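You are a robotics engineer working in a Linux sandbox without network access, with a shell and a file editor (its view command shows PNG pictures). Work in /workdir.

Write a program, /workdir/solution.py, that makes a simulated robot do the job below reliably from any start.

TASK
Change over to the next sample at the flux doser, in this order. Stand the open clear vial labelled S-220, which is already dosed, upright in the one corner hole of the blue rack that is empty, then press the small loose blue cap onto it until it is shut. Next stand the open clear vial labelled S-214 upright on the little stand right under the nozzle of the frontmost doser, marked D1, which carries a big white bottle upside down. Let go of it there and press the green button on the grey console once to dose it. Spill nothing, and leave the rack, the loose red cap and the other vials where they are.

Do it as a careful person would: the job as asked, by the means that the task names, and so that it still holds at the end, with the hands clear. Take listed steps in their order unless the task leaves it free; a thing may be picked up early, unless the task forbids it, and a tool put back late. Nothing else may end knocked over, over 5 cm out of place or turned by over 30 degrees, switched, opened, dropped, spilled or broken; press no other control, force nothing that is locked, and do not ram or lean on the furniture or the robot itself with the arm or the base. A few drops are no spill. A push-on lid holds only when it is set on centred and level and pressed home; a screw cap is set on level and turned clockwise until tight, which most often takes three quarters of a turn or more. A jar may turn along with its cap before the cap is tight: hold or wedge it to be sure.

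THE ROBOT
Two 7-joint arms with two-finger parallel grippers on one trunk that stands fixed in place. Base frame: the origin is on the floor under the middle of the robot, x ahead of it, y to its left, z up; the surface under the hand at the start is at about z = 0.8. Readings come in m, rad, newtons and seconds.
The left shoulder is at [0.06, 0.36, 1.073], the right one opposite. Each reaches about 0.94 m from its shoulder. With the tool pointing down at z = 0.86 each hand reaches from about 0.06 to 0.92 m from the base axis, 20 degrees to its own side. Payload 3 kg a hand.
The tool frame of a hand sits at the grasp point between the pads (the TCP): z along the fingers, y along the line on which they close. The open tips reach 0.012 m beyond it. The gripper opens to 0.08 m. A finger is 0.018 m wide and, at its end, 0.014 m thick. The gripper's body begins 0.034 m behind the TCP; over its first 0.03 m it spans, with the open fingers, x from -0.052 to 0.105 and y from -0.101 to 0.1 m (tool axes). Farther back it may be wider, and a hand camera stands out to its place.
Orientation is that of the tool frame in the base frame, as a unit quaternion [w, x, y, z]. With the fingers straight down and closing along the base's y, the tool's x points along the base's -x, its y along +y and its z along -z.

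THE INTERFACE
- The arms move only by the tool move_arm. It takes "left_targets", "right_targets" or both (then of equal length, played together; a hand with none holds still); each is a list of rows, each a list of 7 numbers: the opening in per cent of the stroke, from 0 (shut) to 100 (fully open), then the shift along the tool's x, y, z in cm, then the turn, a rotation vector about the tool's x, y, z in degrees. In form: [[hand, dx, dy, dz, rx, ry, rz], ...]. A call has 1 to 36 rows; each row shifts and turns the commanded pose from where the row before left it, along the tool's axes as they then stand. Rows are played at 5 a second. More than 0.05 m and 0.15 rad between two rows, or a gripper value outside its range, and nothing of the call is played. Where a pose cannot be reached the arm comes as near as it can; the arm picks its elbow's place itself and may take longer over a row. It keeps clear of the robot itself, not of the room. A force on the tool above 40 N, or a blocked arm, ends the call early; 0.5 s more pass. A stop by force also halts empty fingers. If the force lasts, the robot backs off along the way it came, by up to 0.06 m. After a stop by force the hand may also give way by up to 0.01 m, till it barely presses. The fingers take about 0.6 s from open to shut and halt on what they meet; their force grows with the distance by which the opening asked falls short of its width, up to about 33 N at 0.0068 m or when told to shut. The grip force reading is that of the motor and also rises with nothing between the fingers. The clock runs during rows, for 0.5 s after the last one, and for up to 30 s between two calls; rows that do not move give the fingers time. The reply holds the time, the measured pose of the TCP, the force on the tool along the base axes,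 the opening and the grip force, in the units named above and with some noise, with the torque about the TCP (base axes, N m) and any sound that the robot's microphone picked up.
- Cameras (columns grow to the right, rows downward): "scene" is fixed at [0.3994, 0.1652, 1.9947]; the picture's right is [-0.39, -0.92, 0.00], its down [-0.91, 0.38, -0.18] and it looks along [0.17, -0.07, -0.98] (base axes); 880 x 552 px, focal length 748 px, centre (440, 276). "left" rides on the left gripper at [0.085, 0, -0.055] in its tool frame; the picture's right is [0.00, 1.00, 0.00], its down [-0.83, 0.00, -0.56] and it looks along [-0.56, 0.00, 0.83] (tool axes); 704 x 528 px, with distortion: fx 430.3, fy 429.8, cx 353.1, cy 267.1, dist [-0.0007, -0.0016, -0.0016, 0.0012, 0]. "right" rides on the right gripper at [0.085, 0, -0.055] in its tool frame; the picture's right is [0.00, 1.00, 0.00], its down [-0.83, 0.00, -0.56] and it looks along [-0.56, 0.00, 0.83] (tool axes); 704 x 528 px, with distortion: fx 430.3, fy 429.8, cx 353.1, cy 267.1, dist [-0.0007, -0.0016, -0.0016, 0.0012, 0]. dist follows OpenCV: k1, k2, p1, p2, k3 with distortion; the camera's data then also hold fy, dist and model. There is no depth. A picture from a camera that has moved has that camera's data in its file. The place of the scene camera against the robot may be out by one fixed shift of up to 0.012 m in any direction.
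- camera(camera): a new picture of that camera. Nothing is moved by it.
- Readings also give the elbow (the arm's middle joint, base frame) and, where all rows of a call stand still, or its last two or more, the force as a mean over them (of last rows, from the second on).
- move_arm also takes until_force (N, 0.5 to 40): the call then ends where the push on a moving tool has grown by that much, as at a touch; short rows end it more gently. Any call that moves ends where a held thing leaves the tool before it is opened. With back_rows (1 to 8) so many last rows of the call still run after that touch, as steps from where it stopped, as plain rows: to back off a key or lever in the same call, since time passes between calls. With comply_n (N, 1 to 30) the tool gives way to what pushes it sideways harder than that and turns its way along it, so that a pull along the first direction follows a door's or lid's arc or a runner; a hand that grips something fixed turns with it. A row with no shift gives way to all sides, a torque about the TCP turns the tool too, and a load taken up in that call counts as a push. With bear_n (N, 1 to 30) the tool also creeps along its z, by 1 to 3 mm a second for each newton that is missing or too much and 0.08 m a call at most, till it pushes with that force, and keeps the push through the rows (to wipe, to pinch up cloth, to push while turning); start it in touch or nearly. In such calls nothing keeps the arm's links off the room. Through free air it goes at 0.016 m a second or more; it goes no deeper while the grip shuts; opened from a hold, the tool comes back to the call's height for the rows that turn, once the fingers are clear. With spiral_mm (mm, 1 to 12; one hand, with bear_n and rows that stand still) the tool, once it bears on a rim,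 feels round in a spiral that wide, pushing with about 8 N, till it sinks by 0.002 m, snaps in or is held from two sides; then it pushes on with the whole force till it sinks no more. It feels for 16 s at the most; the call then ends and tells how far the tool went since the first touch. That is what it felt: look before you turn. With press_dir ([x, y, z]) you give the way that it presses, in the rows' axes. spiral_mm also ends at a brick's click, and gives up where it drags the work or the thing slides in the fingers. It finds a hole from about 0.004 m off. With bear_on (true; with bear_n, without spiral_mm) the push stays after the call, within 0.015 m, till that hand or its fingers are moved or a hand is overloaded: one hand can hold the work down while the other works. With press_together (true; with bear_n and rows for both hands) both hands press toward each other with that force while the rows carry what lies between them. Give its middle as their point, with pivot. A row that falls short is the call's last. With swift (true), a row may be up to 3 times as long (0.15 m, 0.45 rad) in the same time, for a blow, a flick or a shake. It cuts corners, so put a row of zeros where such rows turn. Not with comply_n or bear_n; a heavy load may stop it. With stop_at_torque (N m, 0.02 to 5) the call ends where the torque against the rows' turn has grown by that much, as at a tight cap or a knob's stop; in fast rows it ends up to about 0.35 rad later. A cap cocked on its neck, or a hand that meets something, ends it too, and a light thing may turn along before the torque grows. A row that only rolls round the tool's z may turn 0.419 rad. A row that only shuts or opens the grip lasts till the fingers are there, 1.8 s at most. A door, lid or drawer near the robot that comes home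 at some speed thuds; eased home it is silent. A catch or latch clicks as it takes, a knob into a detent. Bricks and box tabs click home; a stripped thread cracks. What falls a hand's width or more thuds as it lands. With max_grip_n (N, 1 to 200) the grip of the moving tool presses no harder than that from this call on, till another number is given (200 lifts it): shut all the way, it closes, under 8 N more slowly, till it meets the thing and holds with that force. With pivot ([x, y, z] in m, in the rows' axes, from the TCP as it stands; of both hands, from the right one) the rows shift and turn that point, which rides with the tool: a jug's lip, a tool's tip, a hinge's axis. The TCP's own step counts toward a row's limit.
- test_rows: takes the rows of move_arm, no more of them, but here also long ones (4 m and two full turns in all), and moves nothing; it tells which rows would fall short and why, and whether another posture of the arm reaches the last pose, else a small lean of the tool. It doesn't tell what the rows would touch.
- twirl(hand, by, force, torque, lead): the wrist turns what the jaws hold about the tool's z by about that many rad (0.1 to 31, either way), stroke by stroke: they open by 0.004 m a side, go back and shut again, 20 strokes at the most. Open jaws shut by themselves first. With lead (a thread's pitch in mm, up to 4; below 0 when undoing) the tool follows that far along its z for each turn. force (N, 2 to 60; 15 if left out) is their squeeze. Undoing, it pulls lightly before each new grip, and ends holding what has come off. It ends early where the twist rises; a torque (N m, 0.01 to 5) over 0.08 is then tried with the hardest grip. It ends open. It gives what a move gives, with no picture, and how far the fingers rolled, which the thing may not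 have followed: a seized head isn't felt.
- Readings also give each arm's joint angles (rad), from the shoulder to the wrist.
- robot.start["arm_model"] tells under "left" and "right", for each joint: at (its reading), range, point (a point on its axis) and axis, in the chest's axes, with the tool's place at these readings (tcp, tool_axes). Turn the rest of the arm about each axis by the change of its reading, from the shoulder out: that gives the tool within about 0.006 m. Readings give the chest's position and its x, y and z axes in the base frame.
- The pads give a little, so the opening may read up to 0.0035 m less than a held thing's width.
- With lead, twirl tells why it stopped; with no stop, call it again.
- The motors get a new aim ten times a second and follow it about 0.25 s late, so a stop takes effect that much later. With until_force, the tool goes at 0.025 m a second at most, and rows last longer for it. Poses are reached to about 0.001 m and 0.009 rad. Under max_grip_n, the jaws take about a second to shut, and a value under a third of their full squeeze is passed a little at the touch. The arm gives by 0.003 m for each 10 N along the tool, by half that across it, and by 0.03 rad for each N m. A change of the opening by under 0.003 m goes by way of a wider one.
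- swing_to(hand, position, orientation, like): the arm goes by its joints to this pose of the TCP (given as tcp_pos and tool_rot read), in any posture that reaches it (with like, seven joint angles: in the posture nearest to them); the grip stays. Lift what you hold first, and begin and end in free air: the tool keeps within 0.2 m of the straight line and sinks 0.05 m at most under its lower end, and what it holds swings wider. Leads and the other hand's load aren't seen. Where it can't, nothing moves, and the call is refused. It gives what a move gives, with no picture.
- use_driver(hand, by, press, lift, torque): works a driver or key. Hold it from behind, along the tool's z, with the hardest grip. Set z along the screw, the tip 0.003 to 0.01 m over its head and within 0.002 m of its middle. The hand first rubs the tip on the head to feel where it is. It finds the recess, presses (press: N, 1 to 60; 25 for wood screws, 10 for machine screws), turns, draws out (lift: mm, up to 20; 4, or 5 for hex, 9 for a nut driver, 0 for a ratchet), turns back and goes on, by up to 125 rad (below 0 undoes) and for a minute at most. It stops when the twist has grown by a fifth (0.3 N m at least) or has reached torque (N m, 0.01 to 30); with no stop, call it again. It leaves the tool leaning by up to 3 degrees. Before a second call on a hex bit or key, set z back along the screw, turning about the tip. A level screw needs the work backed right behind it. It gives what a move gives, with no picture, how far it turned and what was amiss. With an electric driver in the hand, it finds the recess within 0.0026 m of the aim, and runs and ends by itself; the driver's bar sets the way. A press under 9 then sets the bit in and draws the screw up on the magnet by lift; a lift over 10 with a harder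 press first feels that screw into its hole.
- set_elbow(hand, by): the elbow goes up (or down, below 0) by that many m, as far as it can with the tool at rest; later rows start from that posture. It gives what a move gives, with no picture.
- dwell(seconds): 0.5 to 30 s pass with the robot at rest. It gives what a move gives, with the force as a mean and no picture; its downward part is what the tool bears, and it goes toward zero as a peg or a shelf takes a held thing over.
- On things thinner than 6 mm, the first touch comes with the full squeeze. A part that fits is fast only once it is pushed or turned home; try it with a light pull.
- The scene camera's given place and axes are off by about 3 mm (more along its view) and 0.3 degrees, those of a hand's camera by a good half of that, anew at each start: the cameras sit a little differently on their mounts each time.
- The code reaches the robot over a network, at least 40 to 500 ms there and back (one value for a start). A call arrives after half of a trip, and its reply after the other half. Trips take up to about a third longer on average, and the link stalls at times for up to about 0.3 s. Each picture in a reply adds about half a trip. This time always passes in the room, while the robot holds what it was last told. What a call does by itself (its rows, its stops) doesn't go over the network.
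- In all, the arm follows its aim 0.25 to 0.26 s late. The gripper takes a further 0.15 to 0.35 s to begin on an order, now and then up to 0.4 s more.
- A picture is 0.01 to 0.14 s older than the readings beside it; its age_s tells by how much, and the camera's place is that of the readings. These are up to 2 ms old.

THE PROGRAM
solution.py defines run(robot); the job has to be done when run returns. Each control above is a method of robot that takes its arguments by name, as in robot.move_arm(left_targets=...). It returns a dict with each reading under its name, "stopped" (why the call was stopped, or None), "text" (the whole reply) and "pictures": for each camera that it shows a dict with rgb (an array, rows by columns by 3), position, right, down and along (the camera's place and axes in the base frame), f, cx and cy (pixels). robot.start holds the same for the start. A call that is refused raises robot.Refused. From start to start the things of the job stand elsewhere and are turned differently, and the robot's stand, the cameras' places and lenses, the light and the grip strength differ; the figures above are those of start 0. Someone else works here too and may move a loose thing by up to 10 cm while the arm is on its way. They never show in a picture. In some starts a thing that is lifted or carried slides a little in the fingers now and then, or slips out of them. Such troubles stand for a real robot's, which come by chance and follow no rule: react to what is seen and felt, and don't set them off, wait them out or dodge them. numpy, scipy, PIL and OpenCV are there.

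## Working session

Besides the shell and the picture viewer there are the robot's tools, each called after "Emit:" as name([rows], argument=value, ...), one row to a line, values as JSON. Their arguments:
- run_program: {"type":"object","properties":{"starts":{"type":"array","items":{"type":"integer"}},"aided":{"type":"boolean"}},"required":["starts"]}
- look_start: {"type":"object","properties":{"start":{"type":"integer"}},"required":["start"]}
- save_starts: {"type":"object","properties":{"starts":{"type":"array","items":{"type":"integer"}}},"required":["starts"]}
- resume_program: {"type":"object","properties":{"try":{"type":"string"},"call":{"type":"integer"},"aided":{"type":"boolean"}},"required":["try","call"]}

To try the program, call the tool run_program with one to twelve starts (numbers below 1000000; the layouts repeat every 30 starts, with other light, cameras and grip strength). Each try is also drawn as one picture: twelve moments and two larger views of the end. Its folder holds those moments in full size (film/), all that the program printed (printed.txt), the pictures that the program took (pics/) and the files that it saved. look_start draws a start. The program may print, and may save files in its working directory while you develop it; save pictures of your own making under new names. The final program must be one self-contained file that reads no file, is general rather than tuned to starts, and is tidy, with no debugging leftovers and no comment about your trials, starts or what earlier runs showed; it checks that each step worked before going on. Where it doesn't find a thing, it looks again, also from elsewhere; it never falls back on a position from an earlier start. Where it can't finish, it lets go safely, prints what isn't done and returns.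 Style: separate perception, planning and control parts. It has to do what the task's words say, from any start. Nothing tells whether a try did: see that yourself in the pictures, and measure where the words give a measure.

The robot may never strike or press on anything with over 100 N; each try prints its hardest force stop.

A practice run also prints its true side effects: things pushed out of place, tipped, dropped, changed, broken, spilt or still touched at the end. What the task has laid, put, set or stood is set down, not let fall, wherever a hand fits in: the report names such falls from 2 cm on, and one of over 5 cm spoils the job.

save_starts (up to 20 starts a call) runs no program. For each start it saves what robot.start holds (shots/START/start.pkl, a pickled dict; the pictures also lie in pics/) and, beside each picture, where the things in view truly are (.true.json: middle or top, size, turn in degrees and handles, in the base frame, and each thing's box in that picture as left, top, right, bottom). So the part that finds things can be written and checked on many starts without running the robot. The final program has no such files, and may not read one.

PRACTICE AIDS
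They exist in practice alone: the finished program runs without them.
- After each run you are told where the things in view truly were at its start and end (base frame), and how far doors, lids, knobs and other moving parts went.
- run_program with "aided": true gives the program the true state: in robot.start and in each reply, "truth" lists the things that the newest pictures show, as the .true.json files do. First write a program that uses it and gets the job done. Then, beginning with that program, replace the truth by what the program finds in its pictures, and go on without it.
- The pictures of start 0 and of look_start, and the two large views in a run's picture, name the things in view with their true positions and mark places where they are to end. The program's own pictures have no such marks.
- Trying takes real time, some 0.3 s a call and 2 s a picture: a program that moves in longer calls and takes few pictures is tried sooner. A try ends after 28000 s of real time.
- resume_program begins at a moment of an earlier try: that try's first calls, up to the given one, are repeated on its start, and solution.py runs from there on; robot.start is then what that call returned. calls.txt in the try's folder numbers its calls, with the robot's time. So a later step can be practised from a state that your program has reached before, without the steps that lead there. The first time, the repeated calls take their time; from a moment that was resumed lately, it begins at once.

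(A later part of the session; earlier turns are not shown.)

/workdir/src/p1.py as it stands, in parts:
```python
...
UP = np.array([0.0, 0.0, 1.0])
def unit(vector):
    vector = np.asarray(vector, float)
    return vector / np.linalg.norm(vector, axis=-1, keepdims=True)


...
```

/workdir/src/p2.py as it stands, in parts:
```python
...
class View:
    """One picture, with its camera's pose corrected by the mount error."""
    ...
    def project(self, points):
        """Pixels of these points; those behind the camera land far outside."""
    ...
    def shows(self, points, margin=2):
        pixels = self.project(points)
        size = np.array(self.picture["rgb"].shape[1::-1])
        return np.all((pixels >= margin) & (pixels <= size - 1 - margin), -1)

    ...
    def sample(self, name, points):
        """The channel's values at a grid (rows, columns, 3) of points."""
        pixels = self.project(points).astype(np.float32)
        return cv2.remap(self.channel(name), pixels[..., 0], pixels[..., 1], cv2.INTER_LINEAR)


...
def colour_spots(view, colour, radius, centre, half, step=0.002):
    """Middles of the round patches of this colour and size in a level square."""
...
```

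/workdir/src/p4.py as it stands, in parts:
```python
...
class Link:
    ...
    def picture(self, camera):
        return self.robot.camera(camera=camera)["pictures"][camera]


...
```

View /workdir/pics/a.png

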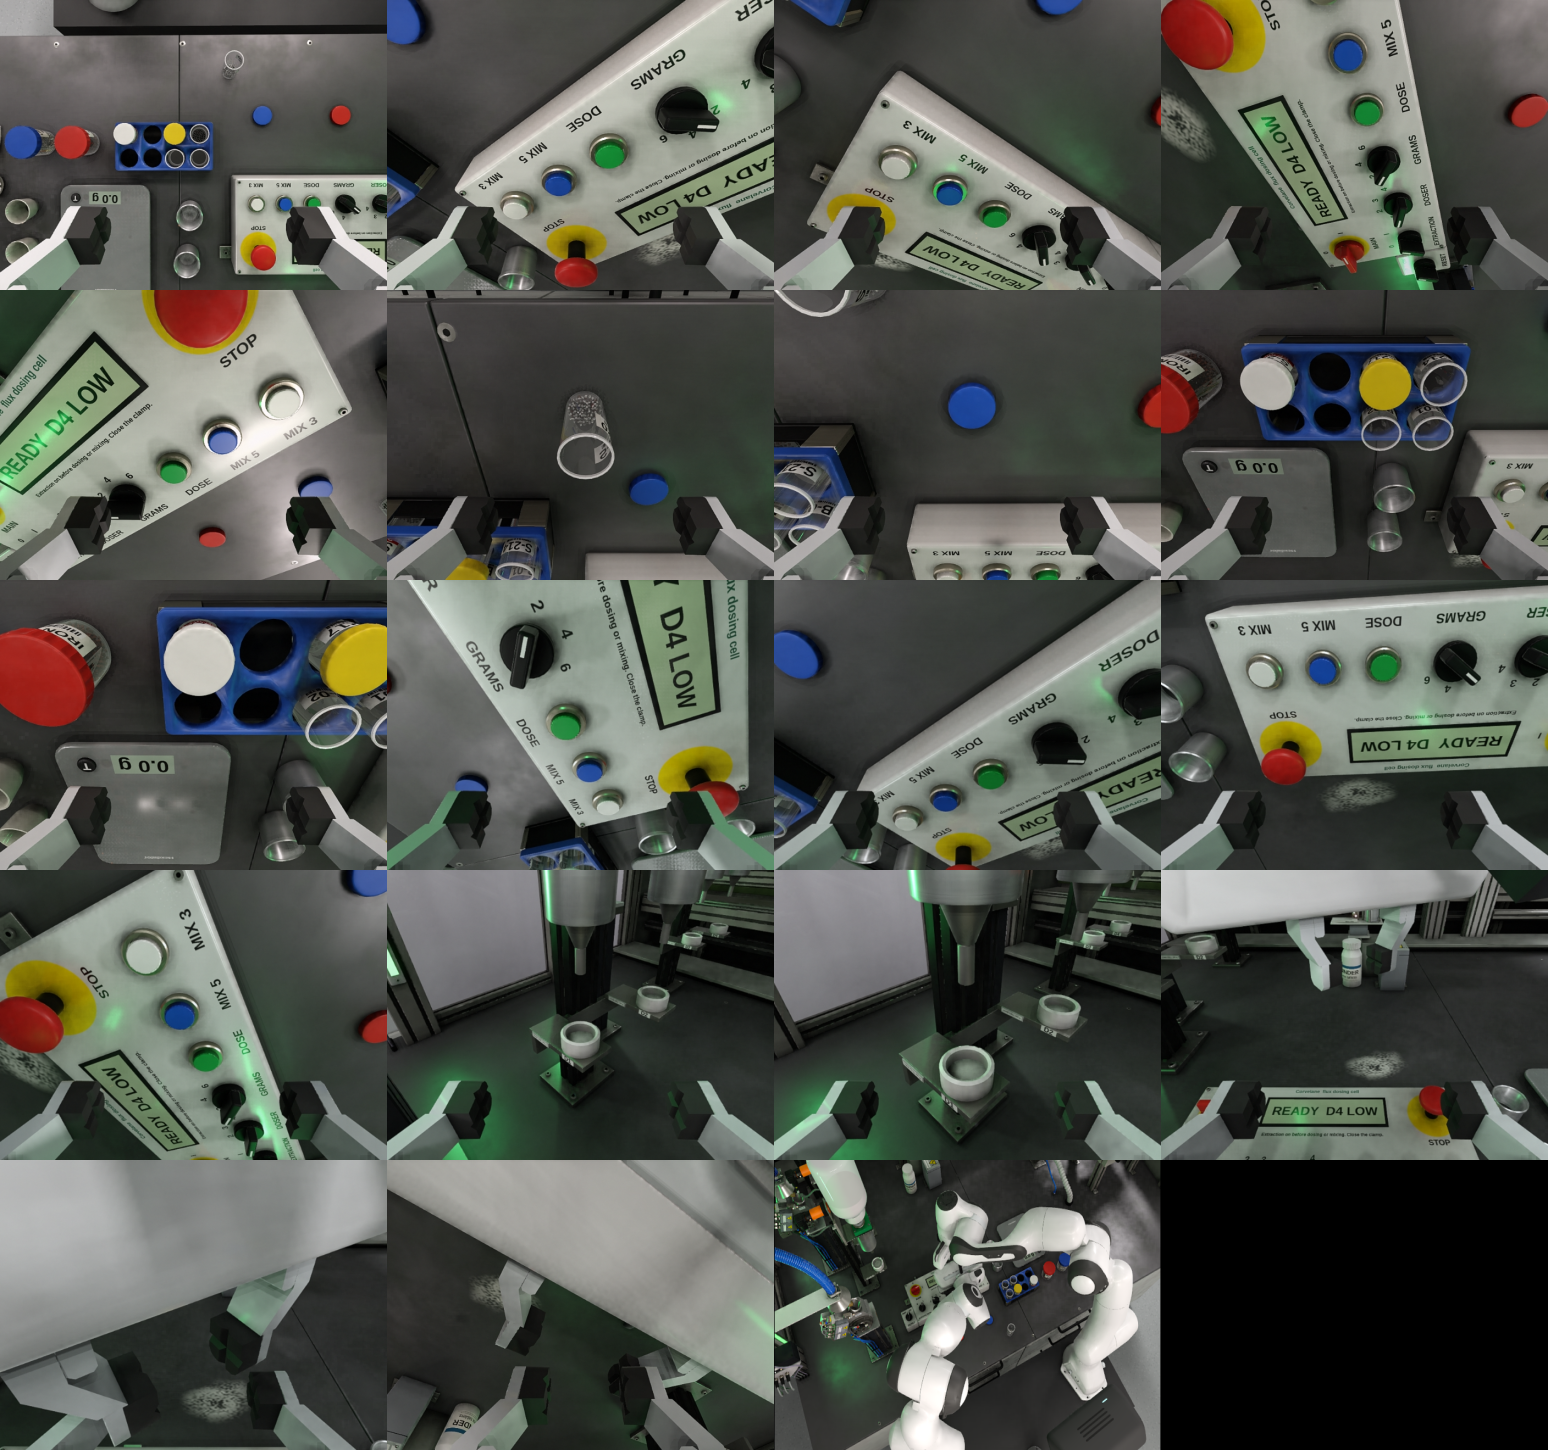

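Emit:
run_program(starts=[20,1,25,7], aided=true)

```text
start 20: the program ran to its end; ended at 99 s after 45 calls; force stops 0; side effects: none; picture: runs/009_start20/film.png
truly, at the start (base frame, m): dosed sample vial middle [0.413, -0.175, 0.831], turned 160.0 degrees; corner blue rack well top [0.561, -0.298, 0.804], turned -90.0 degrees; sample vial middle [0.519, -0.172, 0.835], turned -90.0 degrees; first doser stand top [0.856, 0.32, 0.995], turned -90.0 degrees; dose button middle [0.679, 0.022, 0.856], slid to -0.0 (shut 0.0, open 0.004); front mixer cup middle [0.632, 0.433, 1.206], turned to 0.0 degrees (shut 0.0, open 360.0); front mixer clamp middle [0.621, 0.434, 1.268], turned to 0.0 degrees (shut 0.0, open 155.0); dosing cap middle [0.856, 0.32, 1.286], turned -90.0 degrees; extraction switch middle [0.679, 0.21, 0.86], turned to 60.0 degrees (shut 0.0, open 60.0); flux bottle middle [0.856, 0.32, 1.431], turned -90.0 degrees; reset switch middle [0.671, 0.278, 0.86], turned to 60.0 degrees (shut 0.0, open 60.0); vial cap middle [0.519, -0.298, 0.865], turned -90.0 degrees; doser dial middle [0.679, 0.142, 0.86], turned to 0.0 degrees (shut 0.0, open 135.0); vial cap middle [0.519, -0.214, 0.865], turned -90.0 degrees; main switch middle [0.76, 0.21, 0.859], turned to 90.0 degrees (shut 0.0, open 90.0); jar lid middle [0.533, -0.39, 0.859], turned -90.0 degrees
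truly, at the end (base frame, m): dosed sample vial middle [0.413, -0.175, 0.831], turned 160.0 degrees; first doser stand top [0.856, 0.32, 0.995], turned -90.0 degrees; dose button middle [0.679, 0.022, 0.856], slid to -0.0 (shut 0.0, open 0.004); grams dial middle [0.679, 0.078, 0.86], turned to 0.0 degrees (shut 0.0, open 100.0); front mixer button middle [0.679, -0.026, 0.856], slid to -0.0 (shut 0.0, open 0.004); rear mixer button middle [0.679, -0.074, 0.856], slid to -0.0 (shut 0.0, open 0.004); doser dial middle [0.679, 0.142, 0.86], turned to 0.0 degrees (shut 0.0, open 135.0); vial cap middle [0.52, 0.1, 0.804], turned -90.0 degrees; emergency stop button middle [0.76, -0.07, 0.874], slid to 0.0 (shut 0.0, open 0.008); extraction switch middle [0.679, 0.21, 0.86], turned to 60.0 degrees (shut 0.0, open 60.0); main switch middle [0.76, 0.21, 0.859], turned to 90.0 degrees (shut 0.0, open 90.0); reset switch middle [0.671, 0.278, 0.86], turned to 60.0 degrees (shut 0.0, open 60.0); steel sample cup middle [0.668, -0.19, 0.82], turned -90.0 degrees; small vial rack middle [0.54, -0.235, 0.821], turned -90.0 degrees; steel sample cup middle [0.753, -0.195, 0.82], turned -90.0 degrees; vial drawer middle [0.537, 0.046, 0.662], slid to 0.0 (shut 0.0, open 0.4)
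truly, parts that move: dose button slides from 0 (shut) to 4 (open) mm: -0 at the start, -0 to -0 on the way, -0 at the end; front mixer cup turns from 0 (shut) to 360 (open) degrees: 0 at the start, 0 to 0 on the way, 0 at the end; front mixer clamp turns from 0 (shut) to 155 (open) degrees: 0 at the start, 0 to 0 on the way, 0 at the end; extraction switch turns from 0 (shut) to 60 (open) degrees: 60 at the start, 60 to 60 on the way, 60 at the end; reset switch turns from 0 (shut) to 60 (open) degrees: 60 at the start, 60 to 60 on the way, 60 at the end; doser dial turns from 0 (shut) to 135 (open) degrees: 0 at the start, 0 to 0 on the way, 0 at the end; main switch turns from 0 (shut) to 90 (open) degrees: 90 at the start, 90 to 90 on the way, 90 at the end; rear mixer button slides from 0 (shut) to 4 (open) mm: -0 at the start, -0 to -0 on the way, -0 at the end
449, 0.255, 1.831, -0.143, 0.878, 0.087] None
right [ 0.6 -1.2  0.3] 0.5 [0.297, 0.693, 0.337, 1.325, -0.229, 1.164, -0.464] None
right [-0.1  0.6 -1.4] 0.2 [0.105, 0.74, 0.511, 1.417, -0.386, 1.08, -1.641] None
right [-1.3  1.8  0.1] 0.2 [0.045, -0.162, 0.464, 2.723, 0.138, 0.571, 0.389] None
right [1.3 0.2 0.3] 0.4 [0.066, 0.288, 0.529, 2.194, -0.23, 0.707, 0.754] None
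right [2.4 0.9 1.5] 0.1 [-0.154, -0.01, 0.408, 2.361, 0.009, 0.789, 0.248] None
right [-1.5  0.1 -2.1] 0.1 [-0.215, 0.091, 0.337, 2.374, -0.044, 0.682, 0.155] None
right [-0.1 -0.1  2. ] 0.2 [-0.22, -0.628, 0.22, 2.573, 0.133, 1.189, -0.091] None
left [0.5 0.8 1. ] 0.0 [0.227, -0.478, 0.326, 2.32, 0.155, 1.281, 0.475] None
left [-0.4  1.7  1. ] 0.2 [0.23, 0.649, 0.325, 1.501, -0.225, 1.028, -1.216] None
left [2.5 1.2 0.3] 0.3 [0.405, 0.45, 0.134, 1.813, -0.075, 0.88, 0.042] None
left [-1.4 -1.5 -1.6] 0.5 [0.496, 0.675, 0.031, 1.318, -0.026, 1.154, 0.593] None
left [-0.   0.1  0.7] 0.3 [0.686, 0.684, -0.154, 1.412, 0.115, 1.056, 1.782] None
left [-1.3 -1.  -0.2] 0.5 [0.644, -0.168, -0.049, 2.135, -0.012, 1.168, 0.606] None
left [-0.1 -0.1 -1.6] 0.4 [0.778, 0.279, 0.093, 1.679, -0.66, 1.976, 0.869] None
left [0.2 1.4 0.2] 0.2 [0.745, 0.094, 0.241, 2.068, -1.103, 1.742, -0.871] None
left [-0.8 -3.5 -0.1] 0.6 [0.552, 0.391, -0.061, 1.855, -1.731, 1.325, -0.88] None
left [0.9 4.1 0.5] 0.1 [0.456, 0.517, -0.122, 1.74, -1.815, 1.203, -0.829] None
left [-0.5 -2.6 -2.5] 0.3 [0.787, -0.021, 0.154, 2.567, -2.117, 1.236, -0.496] None
right [ 0.6 -1.7 -0.3] 0.4 [0.202, 0.351, 0.51, 1.644, -0.178, 1.197, 0.176] None
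every row is in reach
left [ 0.   0.5 -0.5] 0.4 [0.677, 0.134, 0.066, 2.346, -2.29, 1.1, -0.489] None
time_s: 98.4
left_tcp_pos: [0.58, 0.0305, 1.0445]
left_tool_rot: [0.002, 0.708, -0.003, 0.706]
left_contact_force: [0.3, -0.2, 0.1]
left_ft_torque: [0.01, 0.03, -0.01]
left_grip_width: 0.0502
left_grasp_force: 0.1
left_joint angles: [0.677, 0.134, 0.066, 2.346, -2.29, 1.1, -0.489]
left_elbow: [0.1517, 0.2787, 1.3724]
right_tcp_pos: [0.5806, 0.0282, 1.0718]
right_tool_rot: [-0.002, -0.284, 0.959, 0.0]
right_contact_force: [0.8, 0.0, 0.5]
right_ft_torque: [-0.06, 0.01, -0.01]
right_grip_width: 0.0315
right_grasp_force: 0.0
right_joint angles: [0.202, 0.351, 0.51, 1.646, -0.178, 1.197, 0.176]
right_elbow: [0.2251, -0.2858, 1.3448]
left joints allow a turn about the tool's z of: [3.142, -2.443]
chest position: [0.0001, 0.0, 1.0729]
chest axes: [[1.0, 0.0, 0.0], [0.0, 1.0, 0.0], [0.0, 0.0, 1.0]]

start 1: the program ran to its end; ended at 94 s after 45 calls; force stops 0; side effects: none; picture: runs/009_start1/film.png
truly, at the start (base frame, m): dosed sample vial middle [0.619, -0.063, 0.831], turned -84.0 degrees; corner blue rack well top [0.742, -0.345, 0.804], turned -81.0 degrees; sample vial middle [0.682, -0.227, 0.835], turned -81.0 degrees; first doser stand top [0.856, 0.32, 0.995], turned -90.0 degrees; dose button middle [0.679, 0.022, 0.856], slid to -0.0 (shut 0.0, open 0.004); front mixer clamp middle [0.621, 0.434, 1.268], turned to 0.0 degrees (shut 0.0, open 155.0); front mixer cup middle [0.632, 0.433, 1.206], turned to 0.0 degrees (shut 0.0, open 360.0); dosing cap middle [0.856, 0.32, 1.286], turned -90.0 degrees; extraction switch middle [0.679, 0.21, 0.86], turned to 60.0 degrees (shut 0.0, open 60.0); reset switch middle [0.671, 0.278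, 0.86], turned to 60.0 degrees (shut 0.0, open 60.0); flux bottle middle [0.856, 0.32, 1.431], turned -90.0 degrees; doser dial middle [0.679, 0.142, 0.86], turned to 0.0 degrees (shut 0.0, open 135.0); grams dial middle [0.679, 0.078, 0.86], turned to 0.0 degrees (shut 0.0, open 100.0); vial cap middle [0.688, -0.269, 0.865], turned -81.0 degrees; vial cap middle [0.701, -0.351, 0.865], turned -81.0 degrees; main switch middle [0.76, 0.21, 0.859], turned to 90.0 degrees (shut 0.0, open 90.0)
truly, at the end (base frame, m): corner blue rack well top [0.742, -0.345, 0.804], turned -81.0 degrees; sample vial middle [0.682, -0.227, 0.835], turned -81.0 degrees; first doser stand top [0.856, 0.32, 0.995], turned -90.0 degrees; dose button middle [0.679, 0.022, 0.856], slid to -0.0 (shut 0.0, open 0.004); grams dial middle [0.679, 0.078, 0.86], turned to 0.0 degrees (shut 0.0, open 100.0); front mixer button middle [0.679, -0.026, 0.856], slid to -0.0 (shut 0.0, open 0.004); rear mixer button middle [0.679, -0.074, 0.856], slid to -0.0 (shut 0.0, open 0.004); doser dial middle [0.679, 0.142, 0.86], turned to 0.0 degrees (shut 0.0, open 135.0); emergency stop button middle [0.76, -0.07, 0.874], slid to 0.0 (shut 0.0, open 0.008); extraction switch middle [0.679, 0.21, 0.86], turned to 60.0 degrees (shut 0.0, open 60.0); main switch middle [0.76, 0.21, 0.859], turned to 90.0 degrees (shut 0.0, open 90.0); reset switch middle [0.671, 0.278, 0.86], turned to 60.0 degrees (shut 0.0, open 60.0); blank vial middle [0.723, -0.221, 0.835], turned -81.0 degrees; vial cap middle [0.688, -0.269, 0.865], turned -81.0 degrees; sample vial middle [0.688, -0.269, 0.835], turned -81.0 degrees; blank vial middle [0.729, -0.262, 0.835], turned -81.0 degrees
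truly, parts that move: dose button slides from 0 (shut) to 4 (open) mm: -0 at the start, -0 to -0 on the way, -0 at the end; front mixer clamp turns from 0 (shut) to 155 (open) degrees: 0 at the start, 0 to 0 on the way, 0 at the end; front mixer cup turns from 0 (shut) to 360 (open) degrees: 0 at the start, 0 to 0 on the way, 0 at the end; extraction switch turns from 0 (shut) to 60 (open) degrees: 60 at the start, 60 to 60 on the way, 60 at the end; reset switch turns from 0 (shut) to 60 (open) degrees: 60 at the start, 60 to 60 on the way, 60 at the end; doser dial turns from 0 (shut) to 135 (open) degrees: 0 at the start, 0 to 0 on the way, 0 at the end; grams dial turns from 0 (shut) to 100 (open) degrees: 0 at the start, 0 to 0 on the way, 0 at the end; main switch turns from 0 (shut) to 90 (open) degrees: 90 at the start, 90 to 90 on the way, 90 at the end
.822, -0.138, 0.89, 0.089] None
right [ 0.1 -1.   0.2] 0.4 [0.3, 0.684, 0.33, 1.34, -0.223, 1.145, -0.473] None
right [-0.1  0.2  0. ] 0.1 [0.108, 0.738, 0.506, 1.414, -0.375, 1.087, -1.646] None
right [ 0.  -0.3 -0.3] 0.3 [0.333, 0.452, 0.166, 1.887, -0.096, 0.812, 0.546] None
right [-0.4  1.   0.4] 0.3 [0.382, 0.255, 0.213, 2.196, -0.077, 0.7, 0.646] None
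right [-0.6  0.1  1.3] 0.2 [0.061, 0.419, 0.059, 1.756, -0.031, 0.965, -0.024] None
right [-0.2 -0.1 -0.5] 0.2 [-0.007, 0.552, 0.035, 1.656, -0.024, 0.93, -0.12] None
right [-0.2  0.3 -0.1] 0.2 [-0.031, -0.614, 0.052, 2.581, 0.033, 1.175, 0.0] None
left [-0.1 -0.1 -1.1] 0.0 [0.192, -0.483, 0.36, 2.323, 0.171, 1.279, 0.463] None
left [-0.2 -0.1  0.3] 0.2 [0.208, 0.658, 0.358, 1.499, -0.248, 1.03, -1.206] None
left [ 0.1 -0.1  0.1] 0.2 [0.38, 0.45, 0.166, 1.813, -0.096, 0.883, 0.063] None
left [ 0.2 -0.9 -0.3] 0.4 [0.468, 0.677, 0.063, 1.314, -0.038, 1.154, 0.599] None
left [0.7 0.6 0.1] 0.4 [0.668, 0.684, -0.131, 1.41, 0.087, 1.054, 1.799] None
left [ 0.2  1.  -0.6] 0.3 [0.609, -0.162, -0.021, 2.129, -0.007, 1.175, 0.588] None
left [ 0.4 -0.1  0.4] 0.5 [0.749, 0.279, 0.122, 1.669, -0.654, 1.984, 0.871] None
left [-0.6 -0.8  0.6] 0.5 [0.719, 0.096, 0.272, 2.068, -1.11, 1.745, -0.878] None
left [0.8 1.8 0.4] 0.4 [0.471, 0.393, 0.023, 1.855, -1.758, 1.353, -0.873] None
left [ 0.2 -0.5 -1.1] 0.6 [0.391, 0.517, -0.035, 1.744, -1.848, 1.234, -0.827] None
left [-0.5 -0.6  2.6] 0.4 [0.7, -0.04, 0.236, 2.567, -2.103, 1.215, -0.513] None
right [ 0.6 -0.1 -0.4] 0.4 [0.361, 0.328, 0.323, 1.648, -0.106, 1.185, 0.133] None
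every row is in reach
left [ 0.4 -1.  -0.2] 0.7 [0.597, 0.136, 0.148, 2.344, -2.293, 1.105, -0.494] None
time_s: 94.0
left_tcp_pos: [0.5804, 0.029, 1.0448]
left_tool_rot: [0.004, 0.708, -0.004, 0.706]
left_contact_force: [0.2, 0.2, 0.2]
left_ft_torque: [-0.03, 0.01, -0.03]
left_grip_width: 0.05
left_grasp_force: 0.1
left_joint angles: [0.597, 0.136, 0.148, 2.344, -2.293, 1.105, -0.494]
left_elbow: [0.1537, 0.2803, 1.3747]
right_tcp_pos: [0.5806, 0.0298, 1.0716]
right_tool_rot: [-0.001, -0.284, 0.959, 0.002]
right_contact_force: [0.9, -0.3, 0.8]
right_ft_torque: [0.04, 0.01, 0.03]
right_grip_width: 0.0316
right_grasp_force: 0.1
right_joint angles: [0.361, 0.328, 0.323, 1.648, -0.106, 1.183, 0.133]
right_elbow: [0.2138, -0.2741, 1.3463]
left joints allow a turn about the tool's z of: [3.142, -2.443]
chest position: [-0.0, 0.0001, 1.0732]
chest axes: [[1.0, 0.0, 0.0], [0.0, 1.0, 0.0], [0.0, 0.0, 1.0]]

start 25: the program ran to its end; ended at 103 s after 45 calls; force stops 0; side effects: none; picture: runs/009_start25/film.png
truly, at the start (base frame, m): dosed sample vial middle [0.633, -0.136, 0.831], turned 174.0 degrees; corner blue rack well top [0.829, -0.248, 0.804], turned -90.0 degrees; sample vial middle [0.787, -0.122, 0.835], turned -90.0 degrees; first doser stand top [0.956, 0.369, 0.995], turned -90.0 degrees; dose button middle [0.779, 0.072, 0.856], slid to -0.0 (shut 0.0, open 0.004); front mixer cup middle [0.732, 0.483, 1.206], turned to 0.0 degrees (shut 0.0, open 360.0); front mixer clamp middle [0.721, 0.484, 1.268], turned to 0.0 degrees (shut 0.0, open 155.0); dosing cap middle [0.956, 0.369, 1.286], turned -90.0 degrees; reset switch middle [0.771, 0.328, 0.86], turned to 60.0 degrees (shut 0.0, open 60.0); extraction switch middle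 [0.779, 0.26, 0.86], turned to 60.0 degrees (shut 0.0, open 60.0); doser dial middle [0.779, 0.192, 0.86], turned to 0.0 degrees (shut 0.0, open 135.0); flux bottle middle [0.956, 0.369, 1.431], turned -90.0 degrees; grams dial middle [0.779, 0.128, 0.86], turned to 0.0 degrees (shut 0.0, open 100.0); vial cap middle [0.62, 0.15, 0.804], turned -90.0 degrees; main switch middle [0.86, 0.26, 0.859], turned to 90.0 degrees (shut 0.0, open 90.0)
truly, at the end (base frame, m): corner blue rack well top [0.829, -0.248, 0.804], turned -90.0 degrees; sample vial middle [0.787, -0.122, 0.835], turned -90.0 degrees; first doser stand top [0.956, 0.369, 0.995], turned -90.0 degrees; dose button middle [0.779, 0.072, 0.856], slid to -0.0 (shut 0.0, open 0.004); vial cap middle [0.62, 0.15, 0.804], turned -90.0 degrees; front mixer button middle [0.779, 0.024, 0.856], slid to -0.0 (shut 0.0, open 0.004); rear mixer button middle [0.779, -0.024, 0.856], slid to -0.0 (shut 0.0, open 0.004); grams dial middle [0.779, 0.128, 0.86], turned to 0.0 degrees (shut 0.0, open 100.0); doser dial middle [0.779, 0.192, 0.86], turned to 0.0 degrees (shut 0.0, open 135.0); emergency stop button middle [0.86, -0.02, 0.874], slid to 0.0 (shut 0.0, open 0.008); vial cap middle [0.787, -0.164, 0.865], turned -90.0 degrees; sample vial middle [0.787, -0.164, 0.835], turned -90.0 degrees; extraction switch middle [0.779, 0.26, 0.86], turned to 60.0 degrees (shut 0.0, open 60.0); blank vial middle [0.829, -0.122, 0.835], turned -90.0 degrees; blank vial middle [0.829, -0.164, 0.835], turned -90.0 degrees; small vial rack middle [0.808, -0.185, 0.821], turned -90.0 degrees
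truly, parts that move: dose button slides from 0 (shut) to 4 (open) mm: -0 at the start, -0 to -0 on the way, -0 at the end; front mixer cup turns from 0 (shut) to 360 (open) degrees: 0 at the start, 0 to 0 on the way, 0 at the end; front mixer clamp turns from 0 (shut) to 155 (open) degrees: 0 at the start, 0 to 0 on the way, 0 at the end; reset switch turns from 0 (shut) to 60 (open) degrees: 60 at the start, 60 to 60 on the way, 60 at the end; extraction switch turns from 0 (shut) to 60 (open) degrees: 60 at the start, 60 to 60 on the way, 60 at the end; doser dial turns from 0 (shut) to 135 (open) degrees: 0 at the start, 0 to 0 on the way, 0 at the end; grams dial turns from 0 (shut) to 100 (open) degrees: 0 at the start, 0 to 0 on the way, 0 at the end; main switch turns from 0 (shut) to 90 (open) degrees: 90 at the start, 90 to 90 on the way, 90 at the end
.215, 1.196, -0.175, 1.14, 0.075] None
right [-0.5  0.3 -0.3] 0.2 [0.361, 0.888, 0.305, 0.983, -0.246, 1.3, -0.497] None
right [-0.2  0.1  1.7] 0.3 [0.22, 0.948, 0.463, 1.023, -0.387, 1.25, -1.686] None
right [-0.7 -0.3  0.4] 0.4 [0.246, 0.398, 0.134, 1.969, -0.08, 0.778, 0.429] None
right [-0.4  0.7 -0.3] 0.4 [0.414, 0.543, 0.18, 1.738, -0.119, 0.874, 0.641] None
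right [-0.9 -2.4  0.6] 0.3 [0.169, 0.833, 0.098, 1.073, -0.079, 1.237, 0.264] None
right [ 0.4  0.7 -1.2] 0.3 [0.099, 0.923, 0.082, 1.019, -0.072, 1.199, 0.178] None
right [ 1.2 -0.3  1.5] 0.4 [-0.031, -0.606, 0.051, 2.569, 0.033, 1.182, -0.007] None
left [ 0.   0.1 -2. ] 0.0 [0.154, -0.489, 0.389, 2.325, 0.187, 1.279, 0.447] None
left [0.5 0.3 2. ] 0.3 [0.176, 0.93, 0.344, 1.014, -0.286, 1.243, -1.227] None
left [-0.4 -0.2 -0.7] 0.4 [0.29, 0.648, 0.152, 1.492, -0.11, 1.004, 0.056] None
left [ 0.2  0.9 -0.5] 0.2 [0.37, 0.874, 0.044, 0.976, -0.035, 1.295, 0.599] None
left [-0.3 -0.5  1.1] 0.4 [0.527, 0.902, -0.136, 1.031, 0.108, 1.215, 1.796] None
left [ 0.6  1.5 -0.1] 0.4 [0.548, -0.162, 0.033, 2.126, 0.012, 1.18, 0.579] None
left [ 0.1 -1.2 -0.5] 0.4 [0.703, 0.284, 0.182, 1.669, -0.674, 1.991, 0.876] None
left [0.  1.  0.3] 0.5 [0.667, 0.099, 0.325, 2.066, -1.112, 1.754, -0.866] None
left [-0.4  1.3 -1.7] 0.4 [0.34, 0.597, 0.0, 1.545, -1.82, 1.197, -0.958] None
left [ 0.6 -2.8  0.1] 0.1 [0.26, 0.775, -0.037, 1.323, -1.848, 1.089, -0.967] None
left [ 0.2  1.3 -1.4] 0.3 [0.689, -0.031, 0.241, 2.574, -2.121, 1.225, -0.494] None
right [-0.5 -2.4  1. ] 0.3 [0.358, 0.316, 0.323, 1.66, -0.103, 1.178, 0.127] None
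every row is in reach
left [0.  0.1 0.6] 0.2 [0.592, 0.136, 0.157, 2.346, -2.286, 1.119, -0.496] None
time_s: 102.3
left_tcp_pos: [0.58, 0.0301, 1.0456]
left_tool_rot: [0.001, 0.706, 0.001, 0.708]
left_contact_force: [-0.4, 1.2, 1.0]
left_ft_torque: [0.0, 0.01, 0.0]
left_grip_width: 0.0501
left_grasp_force: 0.0
left_joint angles: [0.592, 0.136, 0.157, 2.346, -2.286, 1.119, -0.496]
left_elbow: [0.1538, 0.2796, 1.3725]
right_tcp_pos: [0.5795, 0.0275, 1.073]
right_tool_rot: [0.002, -0.285, 0.959, 0.002]
right_contact_force: [-0.1, -0.1, -0.3]
right_ft_torque: [0.01, 0.02, 0.02]
right_grip_width: 0.0309
right_grasp_force: 0.0
right_joint angles: [0.358, 0.316, 0.323, 1.662, -0.103, 1.176, 0.127]
right_elbow: [0.211, -0.2735, 1.3492]
left joints allow a turn about the tool's z of: [3.142, -2.443]
chest position: [-0.0001, -0.0, 1.0731]
chest axes: [[1.0, 0.0, 0.0], [0.0, 1.0, 0.0], [0.0, 0.0, 1.0]]

start 7: the program ran to its end; ended at 111 s after 45 calls; force stops 0; side effects: none; picture: runs/009_start7/film.png
truly, at the start (base frame, m): dosed sample vial middle [0.581, -0.197, 0.831], turned 118.0 degrees; corner blue rack well top [0.693, -0.285, 0.804], turned 175.0 degrees; sample vial middle [0.823, -0.255, 0.835], turned 175.0 degrees; first doser stand top [0.856, 0.319, 0.995], turned -90.0 degrees; dose button middle [0.679, 0.022, 0.856], slid to -0.0 (shut 0.0, open 0.004); front mixer clamp middle [0.621, 0.434, 1.268], turned to 0.0 degrees (shut 0.0, open 155.0); front mixer cup middle [0.632, 0.433, 1.206], turned to 0.0 degrees (shut 0.0, open 360.0); dosing cap middle [0.856, 0.319, 1.286], turned -90.0 degrees; flux bottle middle [0.856, 0.319, 1.431], turned -90.0 degrees; vial cap middle [0.697, -0.243, 0.865], turned 175.0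 degrees
truly, at the end (base frame, m): sample vial middle [0.823, -0.255, 0.835], turned 175.0 degrees; first doser stand top [0.856, 0.319, 0.995], turned -90.0 degrees; dose button middle [0.679, 0.022, 0.856], slid to -0.0 (shut 0.0, open 0.004); grams dial middle [0.679, 0.078, 0.86], turned to 0.0 degrees (shut 0.0, open 100.0); front mixer button middle [0.679, -0.026, 0.856], slid to -0.0 (shut 0.0, open 0.004); rear mixer button middle [0.679, -0.074, 0.856], slid to -0.0 (shut 0.0, open 0.004); doser dial middle [0.679, 0.142, 0.86], turned to 0.0 degrees (shut 0.0, open 135.0); vial cap middle [0.52, 0.1, 0.804], turned -90.0 degrees; emergency stop button middle [0.76, -0.07, 0.874], slid to 0.0 (shut 0.0, open 0.008); extraction switch middle [0.679, 0.21, 0.86], turned to 60.0 degrees (shut 0.0, open 60.0); main switch middle [0.76, 0.21, 0.859], turned to 90.0 degrees (shut 0.0, open 90.0); reset switch middle [0.671, 0.278, 0.86], turned to 60.0 degrees (shut 0.0, open 60.0); rejected sample vial middle [0.697, -0.243, 0.835], turned 175.0 degrees; vial cap middle [0.781, -0.251, 0.865], turned 175.0 degrees; sample vial middle [0.781, -0.251, 0.835], turned 175.0 degrees; small vial rack middle [0.758, -0.27, 0.821], turned 175.0 degrees
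truly, parts that move: dose button slides from 0 (shut) to 4 (open) mm: -0 at the start, -0 to -0 on the way, -0 at the end; front mixer clamp turns from 0 (shut) to 155 (open) degrees: 0 at the start, 0 to 0 on the way, 0 at the end; front mixer cup turns from 0 (shut) to 360 (open) degrees: 0 at the start, 0 to 0 on the way, 0 at the end; rear mixer button slides from 0 (shut) to 4 (open) mm: -0 at the start, -0 to -0 on the way, -0 at the end; emergency stop button slides from 0 (shut) to 8 (open) mm: 0 at the start, 0 to 0 on the way, 0 at the end; front mixer button slides from 0 (shut) to 4 (open) mm: -0 at the start, -0 to -0 on the way, -0 at the end; grams dial turns from 0 (shut) to 100 (open) degrees: 0 at the start, 0 to 0 on the way, 0 at the end; doser dial turns from 0 (shut) to 135 (open) degrees: 0 at the start, 0 to 0 on the way, 0 at the end
.461, 0.244, 1.812, -0.147, 0.888, 0.096] None
right [1.  0.5 0.2] 0.3 [0.302, 0.693, 0.332, 1.323, -0.225, 1.159, -0.473] None
right [-0.8 -0.2  0.5] 0.4 [0.108, 0.735, 0.506, 1.421, -0.38, 1.084, -1.644] None
right [0.7 0.3 0.8] 0.6 [0.103, 0.23, 0.199, 2.229, -0.059, 0.686, 0.347] None
right [-1.2 -0.7 -0.5] 0.4 [0.29, 0.258, 0.304, 2.199, -0.117, 0.703, 0.672] None
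right [ 0.2  0.7 -0.1] 0.2 [-0.148, 0.6, 0.351, 1.51, -0.223, 1.07, -1.227] None
right [-0.2 -0.5  0.1] 0.3 [-0.211, 0.45, 0.36, 1.861, -0.202, 0.864, -1.234] None
right [ 0.6 -2.   0.2] 0.5 [-0.347, -0.646, 0.323, 2.573, 0.206, 1.196, -0.171] None
left [ 1.4 -0.2  0.4] 0.0 [0.222, -0.473, 0.333, 2.318, 0.155, 1.279, 0.473] None
left [-1.7 -1.5  0.4] 0.2 [0.23, 0.651, 0.332, 1.501, -0.232, 1.03, -1.211] None
left [0.9 0.6 0.2] 0.3 [0.4, 0.449, 0.141, 1.817, -0.079, 0.88, 0.047] None
left [-1.3 -0.5 -1.5] 0.3 [0.487, 0.675, 0.038, 1.319, -0.024, 1.152, 0.599] None
left [1.  0.8 0.6] 0.4 [0.682, 0.684, -0.152, 1.414, 0.106, 1.049, 1.789] None
left [ 1.5  1.6 -0.4] 0.3 [0.63, -0.159, -0.045, 2.122, -0.003, 1.18, 0.588] None
left [-1.5 -0.2  0. ] 0.3 [0.771, 0.278, 0.103, 1.677, -0.66, 1.983, 0.866] None
left [-0.6 -0.9  0.2] 0.1 [0.74, 0.098, 0.253, 2.063, -1.103, 1.745, -0.871] None
left [0.1 1.3 1. ] 0.2 [0.532, 0.389, -0.045, 1.861, -1.747, 1.335, -0.869] None
left [ 0.6 -0.6 -1. ] 0.2 [0.442, 0.52, -0.096, 1.733, -1.81, 1.211, -0.836] None
left [-0.5  1.6  2.2] 0.3 [0.761, -0.042, 0.169, 2.576, -2.122, 1.218, -0.499] None
right [1.  1.1 0.1] 0.5 [0.072, 0.391, 0.674, 1.632, -0.255, 1.213, 0.227] None
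every row is in reach
left [ 0.6 -0.7 -2.5] 0.3 [0.66, 0.145, 0.087, 2.342, -2.288, 1.115, -0.483] None
time_s: 109.7
left_tcp_pos: [0.5806, 0.0293, 1.0425]
left_tool_rot: [0.002, 0.706, 0.0, 0.708]
left_contact_force: [-0.1, -1.1, 0.5]
left_ft_torque: [-0.02, 0.0, 0.01]
left_grip_width: 0.05
left_grasp_force: 0.1
left_joint angles: [0.66, 0.145, 0.087, 2.342, -2.288, 1.115, -0.483]
left_elbow: [0.1553, 0.278, 1.3737]
right_tcp_pos: [0.581, 0.0308, 1.0722]
right_tool_rot: [-0.002, -0.282, 0.959, 0.0]
right_contact_force: [-0.4, 0.7, -0.9]
right_ft_torque: [-0.02, 0.02, -0.03]
right_grip_width: 0.0306
right_grasp_force: 0.0
right_joint angles: [0.072, 0.391, 0.674, 1.634, -0.253, 1.211, 0.227]
right_elbow: [0.2387, -0.2956, 1.3401]
left joints allow a turn about the tool's z of: [3.142, -2.443]
chest position: [-0.0, 0.0002, 1.073]
chest axes: [[1.0, 0.0, 0.0], [0.0, 1.0, 0.0], [0.0, 0.0, 1.0]]
```

```bash
cd /workdir; cat >> src/p2.py <<'E'


@dataclass
class Shape:
    """An upright cylinder, or a ring if it has a bore, that stands out by its colour."""
    colour: str
    radius: float
    height: float
    bore: float = 0.0


@dataclass
class Fit:
    centre: np.ndarray
    axis: np.ndarray
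    support: float      # the share of the outline that edges in the picture confirm


def outline(view, shape, centre, axis, count=72):
    """Points of the shape's silhouette, and the ways in which its colour ends there."""
    first = unit(np.cross([0.0, 1.0, 0.0], axis))
    angles = np.linspace(0, 2 * np.pi, count, endpoint=False)[:, None]
    radial = np.cos(angles) * first + np.sin(angles) * np.cross(axis, first)
    points, ways = [], []
    for radius, sense in ((shape.radius, 1), (shape.bore, -1)):
        if radius:
            middle = centre + radius * radial
            facing = np.sum(sense * radial * unit(view.eye - middle), 1, keepdims=True)
            points.append(middle - np.tanh(facing / 0.03) * shape.height / 2 * axis)
            ways.append(sense * radial)
    return np.vstack(points), np.vstack(ways)


def edge_offsets(view, colour, points, ways, reach):
    """How far along each way the colour falls most steeply, and whether it does so clearly."""
    steps = np.linspace(-reach, reach, 41)
    lines = points[:, None] + steps[None, :, None] * ways[:, None]
    profiles = cv2.GaussianBlur(view.sample(colour, lines), (9, 1), 1.5, borderType=cv2.BORDER_REPLICATE)
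    fall = -np.gradient(profiles, axis=1)
    index = np.arange(len(points))
    peak = 1 + np.argmax(fall[:, 1:-1], 1)
    before, top, after = (fall[index, peak + k] for k in (-1, 0, 1))
    between = 0.5 * (before - after) / np.minimum(before - 2 * top + after, -1e-6)
    drop = profiles[index, np.maximum(peak - 6, 0)] - profiles[index, np.minimum(peak + 6, len(steps) - 1)]
    clear = (top >= before) & (top >= after) & (drop > 10) & view.shows(lines).all(1)
    return steps[peak] + np.clip(between, -1, 1) * (steps[1] - steps[0]), clear


def fit_shape(view, shape, centre, freedom=2, reach=0.004):
    """Fit the shape to the picture's edges, from a guess that is off by less than reach.

    It may shift sideways (freedom 2), also up and down (3) and also tilt (5).
    """
    def posed(values):
        full = np.r_[values, np.zeros(5 - len(values))]
        return centre + full[:3], unit(UP + np.r_[full[3:], 0.0] / shape.radius)

    centre = np.asarray(centre, float)
    pixel = np.linalg.norm(centre - view.eye) / view.picture["f"]
    values, support = np.zeros(freedom), 0.0
    for search in (reach, max(0.002, 3 * pixel), max(0.0012, 3 * pixel)):
        points, ways = outline(view, shape, *posed(values))
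        offsets, clear = edge_offsets(view, shape.colour, points, ways, search)
        if clear.sum() < 12:
            return Fit(*posed(values), 0.0)
        edges = view.project(points + offsets[:, None] * ways)[clear]
        tangent = view.project(points + 1e-4 * np.cross(posed(values)[1], ways)) - view.project(points)
        normal = unit(tangent[clear] @ np.array([[0.0, 1.0], [-1.0, 0.0]]))

        def misses(trial):
            return np.sum((view.project(outline(view, shape, *posed(trial))[0][clear]) - edges) * normal, 1)

        result = least_squares(misses, values, loss="cauchy", f_scale=max(0.5, 0.1 * search / pixel),
                               x_scale=1e-3, xtol=1e-4, ftol=1e-4)
        values = result.x
        support = np.sum(np.abs(result.fun) < max(0.8, 0.0004 / pixel)) / len(points)
    return Fit(*posed(values), support)


def calibrate(sightings, landmarks):
    """The camera's mount error and the landmarks' true places.

    sightings holds (picture, index of the landmark, pixel); the landmarks'
    heights are known and their level places only roughly.
    """
    def placed(values):
        return landmarks + np.column_stack([values[6:].reshape(-1, 2), np.zeros(len(landmarks))])

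    def misses(values):
        places = placed(values)
        errors = [View(picture, values[:6]).project(places[index]) - pixel for picture, index, pixel in sightings]
        return np.r_[np.ravel(errors) / 0.3, values[:3] / 0.004, values[3:6] / 0.004]

    result = least_squares(misses, np.zeros(6 + 2 * len(landmarks)), loss="soft_l1", f_scale=2.0, x_scale=1e-3)
    return result.x[:6], placed(result.x), 0.3 * float(np.sqrt(np.mean(result.fun[:-6] ** 2)))
E
cat > dev/t3.py <<'E'
import pickle,json,time,sys
exec(open('src/p1.py').read()+open('src/p2.py').read())
np.set_printoptions(precision=2,suppress=True,linewidth=200)
RUNS=['008_start12','009_start20','009_start1','009_start25','009_start7']
DATA=[pickle.load(open(f'runs/{r}/views.pkl','rb')) for r in RUNS]
def docal(V,T,side,r=0.0095,h=0.005,z=0.8585,verbose=False):
    b=np.round(T['dose button'],3); b[2]=z; L=np.array([b,b-[0,0.048,0]]); m=None
    for it in range(2):
        S=[];sup=[]
        for tag,sd,p,_,_ in V:
            if tag=='cal' and sd==side:
                v=View(p,m)
                for i,c in enumerate(('green','blue')):
                    sp=colour_spots(v,c,0.0105,L[i],0.03,0.001)
                    if sp:
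                        f=fit_shape(v,Shape(c,r,h),sp[0],3,0.003); S.append((p,i,v.project(f.centre))); sup.append((f.support,1000*(f.centre[2]-z)))
        m,L2,rms=calibrate(S,L)
    if verbose: print(side,'mount',1000*m,'err',1000*(L2-L)[:,:2].ravel(),'rms %.2f'%rms,'sup',np.min(sup,0)[0].round(2),'dz',np.mean(sup,0)[1].round(2),len(S))
    return m,rms
if __name__=='__main__':
  for r,h in((0.0095,0.005),(0.01,0.005),(0.01,0.004),(0.01,0.006)):
    print(r,h)
    for V,T,_ in DATA[:3]:
        for side in('right','left'): docal(V,T,side,r,h,0.861-h/2,True)
E
python3 dev/t3.py
```

```text
0.0095 0.005
right mount [ -1.94  -2.57  -3.51 -26.93   0.42   0.56] err [ 0.92  0.67  0.82 -0.19] rms 0.62 sup 0.54 dz 5.31 8
left mount [ 1.18 -1.15 -4.34 -7.37 -0.84 -2.23] err [-0.36  1.   -0.19  0.39] rms 0.95 sup 0.61 dz 12.67 8
right mount [-1.14  1.38 -2.46 -5.84  6.68  0.29] err [-0.98  1.1  -0.97  0.41] rms 0.51 sup 0.58 dz 6.41 8
left mount [-0.58  0.66 -3.28 -3.28 -0.69 -1.58] err [-0.14  0.33 -0.44 -0.79] rms 1.16 sup 0.47 dz 7.6 8
right mount [ -2.01  -5.75  -2.16 -19.07   2.53  -3.91] err [-0.69 -0.29 -0.59 -1.09] rms 0.63 sup 0.53 dz 3.63 8
left mount [  2.3   -2.79  -5.5   -6.53 -15.09  -4.2 ] err [ 0.72 -0.25  0.11 -1.59] rms 1.05 sup 0.47 dz 5.28 8
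0.01 0.005
right mount [ -2.25   0.96  -4.25 -10.07   1.78   1.29] err [ 0.82  0.45  0.81 -0.17] rms 0.60 sup 0.61 dz 3.18 8
left mount [ 1.17 -1.28 -4.67 -7.82 -0.8  -1.26] err [-0.42  0.92 -0.18  0.3 ] rms 0.71 sup 0.58 dz 5.1 8
right mount [-0.37  2.07 -2.8  -3.46  1.71 -1.79] err [-0.65  0.74 -0.79  0.38] rms 0.60 sup 0.57 dz 2.14 8
left mount [-0.06  0.42 -3.46 -5.33 -4.86 -0.97] err [-0.55 -0.25 -0.42 -1.06] rms 0.91 sup 0.47 dz 6.53 8
right mount [-1.89 -2.87 -2.72 -5.99  2.32 -3.77] err [-0.74 -0.37 -0.65 -0.94] rms 0.77 sup 0.53 dz 2.47 8
left mount [ 0.37 -1.64 -5.89 -3.53 -4.77 -0.61] err [ 0.62 -0.29  0.5  -1.16] rms 0.71 sup 0.5 dz 7.91 8
0.01 0.004
right mount [ -2.78   0.52  -4.02 -12.5    5.97   4.03] err [ 0.45  0.8   0.5  -0.05] rms 0.78 sup 0.61 dz 4.12 8
left mount [ 1.45 -0.39 -3.95 -3.6  -2.58 -1.34] err [-0.52  0.79 -0.21  0.34] rms 0.74 sup 0.56 dz 5.85 8
right mount [-0.79  2.23 -3.01 -3.51  4.05 -2.26] err [-0.72  0.73 -0.81  0.39] rms 0.60 sup 0.6 dz 5.24 8
left mount [-0.54  1.03 -2.94 -2.1  -0.89 -3.  ] err [-0.09  0.19 -0.35 -0.81] rms 1.01 sup 0.53 dz 3.3 8
right mount [-1.98 -2.57 -2.98 -5.75  2.83 -4.17] err [-0.73 -0.42 -0.61 -0.89] rms 0.71 sup 0.61 dz 5.47 8
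left mount [ 1.35 -2.26 -5.64 -6.45 -9.22 -1.51] err [ 0.91 -0.11  0.39 -1.02] rms 1.00 sup 0.49 dz 5.01 8
0.01 0.006
right mount [-2.12  0.88 -3.93 -9.06  1.09  2.04] err [ 0.79  0.46  0.76 -0.27] rms 0.66 sup 0.57 dz -0.28 8
left mount [ 0.84 -0.73 -3.86 -4.89  1.15 -2.6 ] err [-0.15  1.13 -0.08  0.52] rms 0.70 sup 0.64 dz 5.4 8
right mount [-0.15  2.34 -2.26 -1.54  0.37 -1.5 ] err [-0.6   0.73 -0.8   0.52] rms 0.83 sup 0.53 dz 0.19 8
left mount [-0.56 -0.08 -3.03 -6.63 -2.69 -0.36] err [-0.6  -0.25 -0.41 -1.1 ] rms 0.92 sup 0.44 dz 3.41 8
right mount [-1.32 -2.9  -2.58 -5.62 -1.22 -4.6 ] err [-0.71 -0.31 -0.63 -0.93] rms 0.96 sup 0.49 dz 0.65 8
left mount [-0.04 -1.57 -5.53 -2.16 -2.47 -0.06] err [ 0.67 -0.24  0.49 -1.02] rms 0.82 sup 0.47 dz 5.54 8
```

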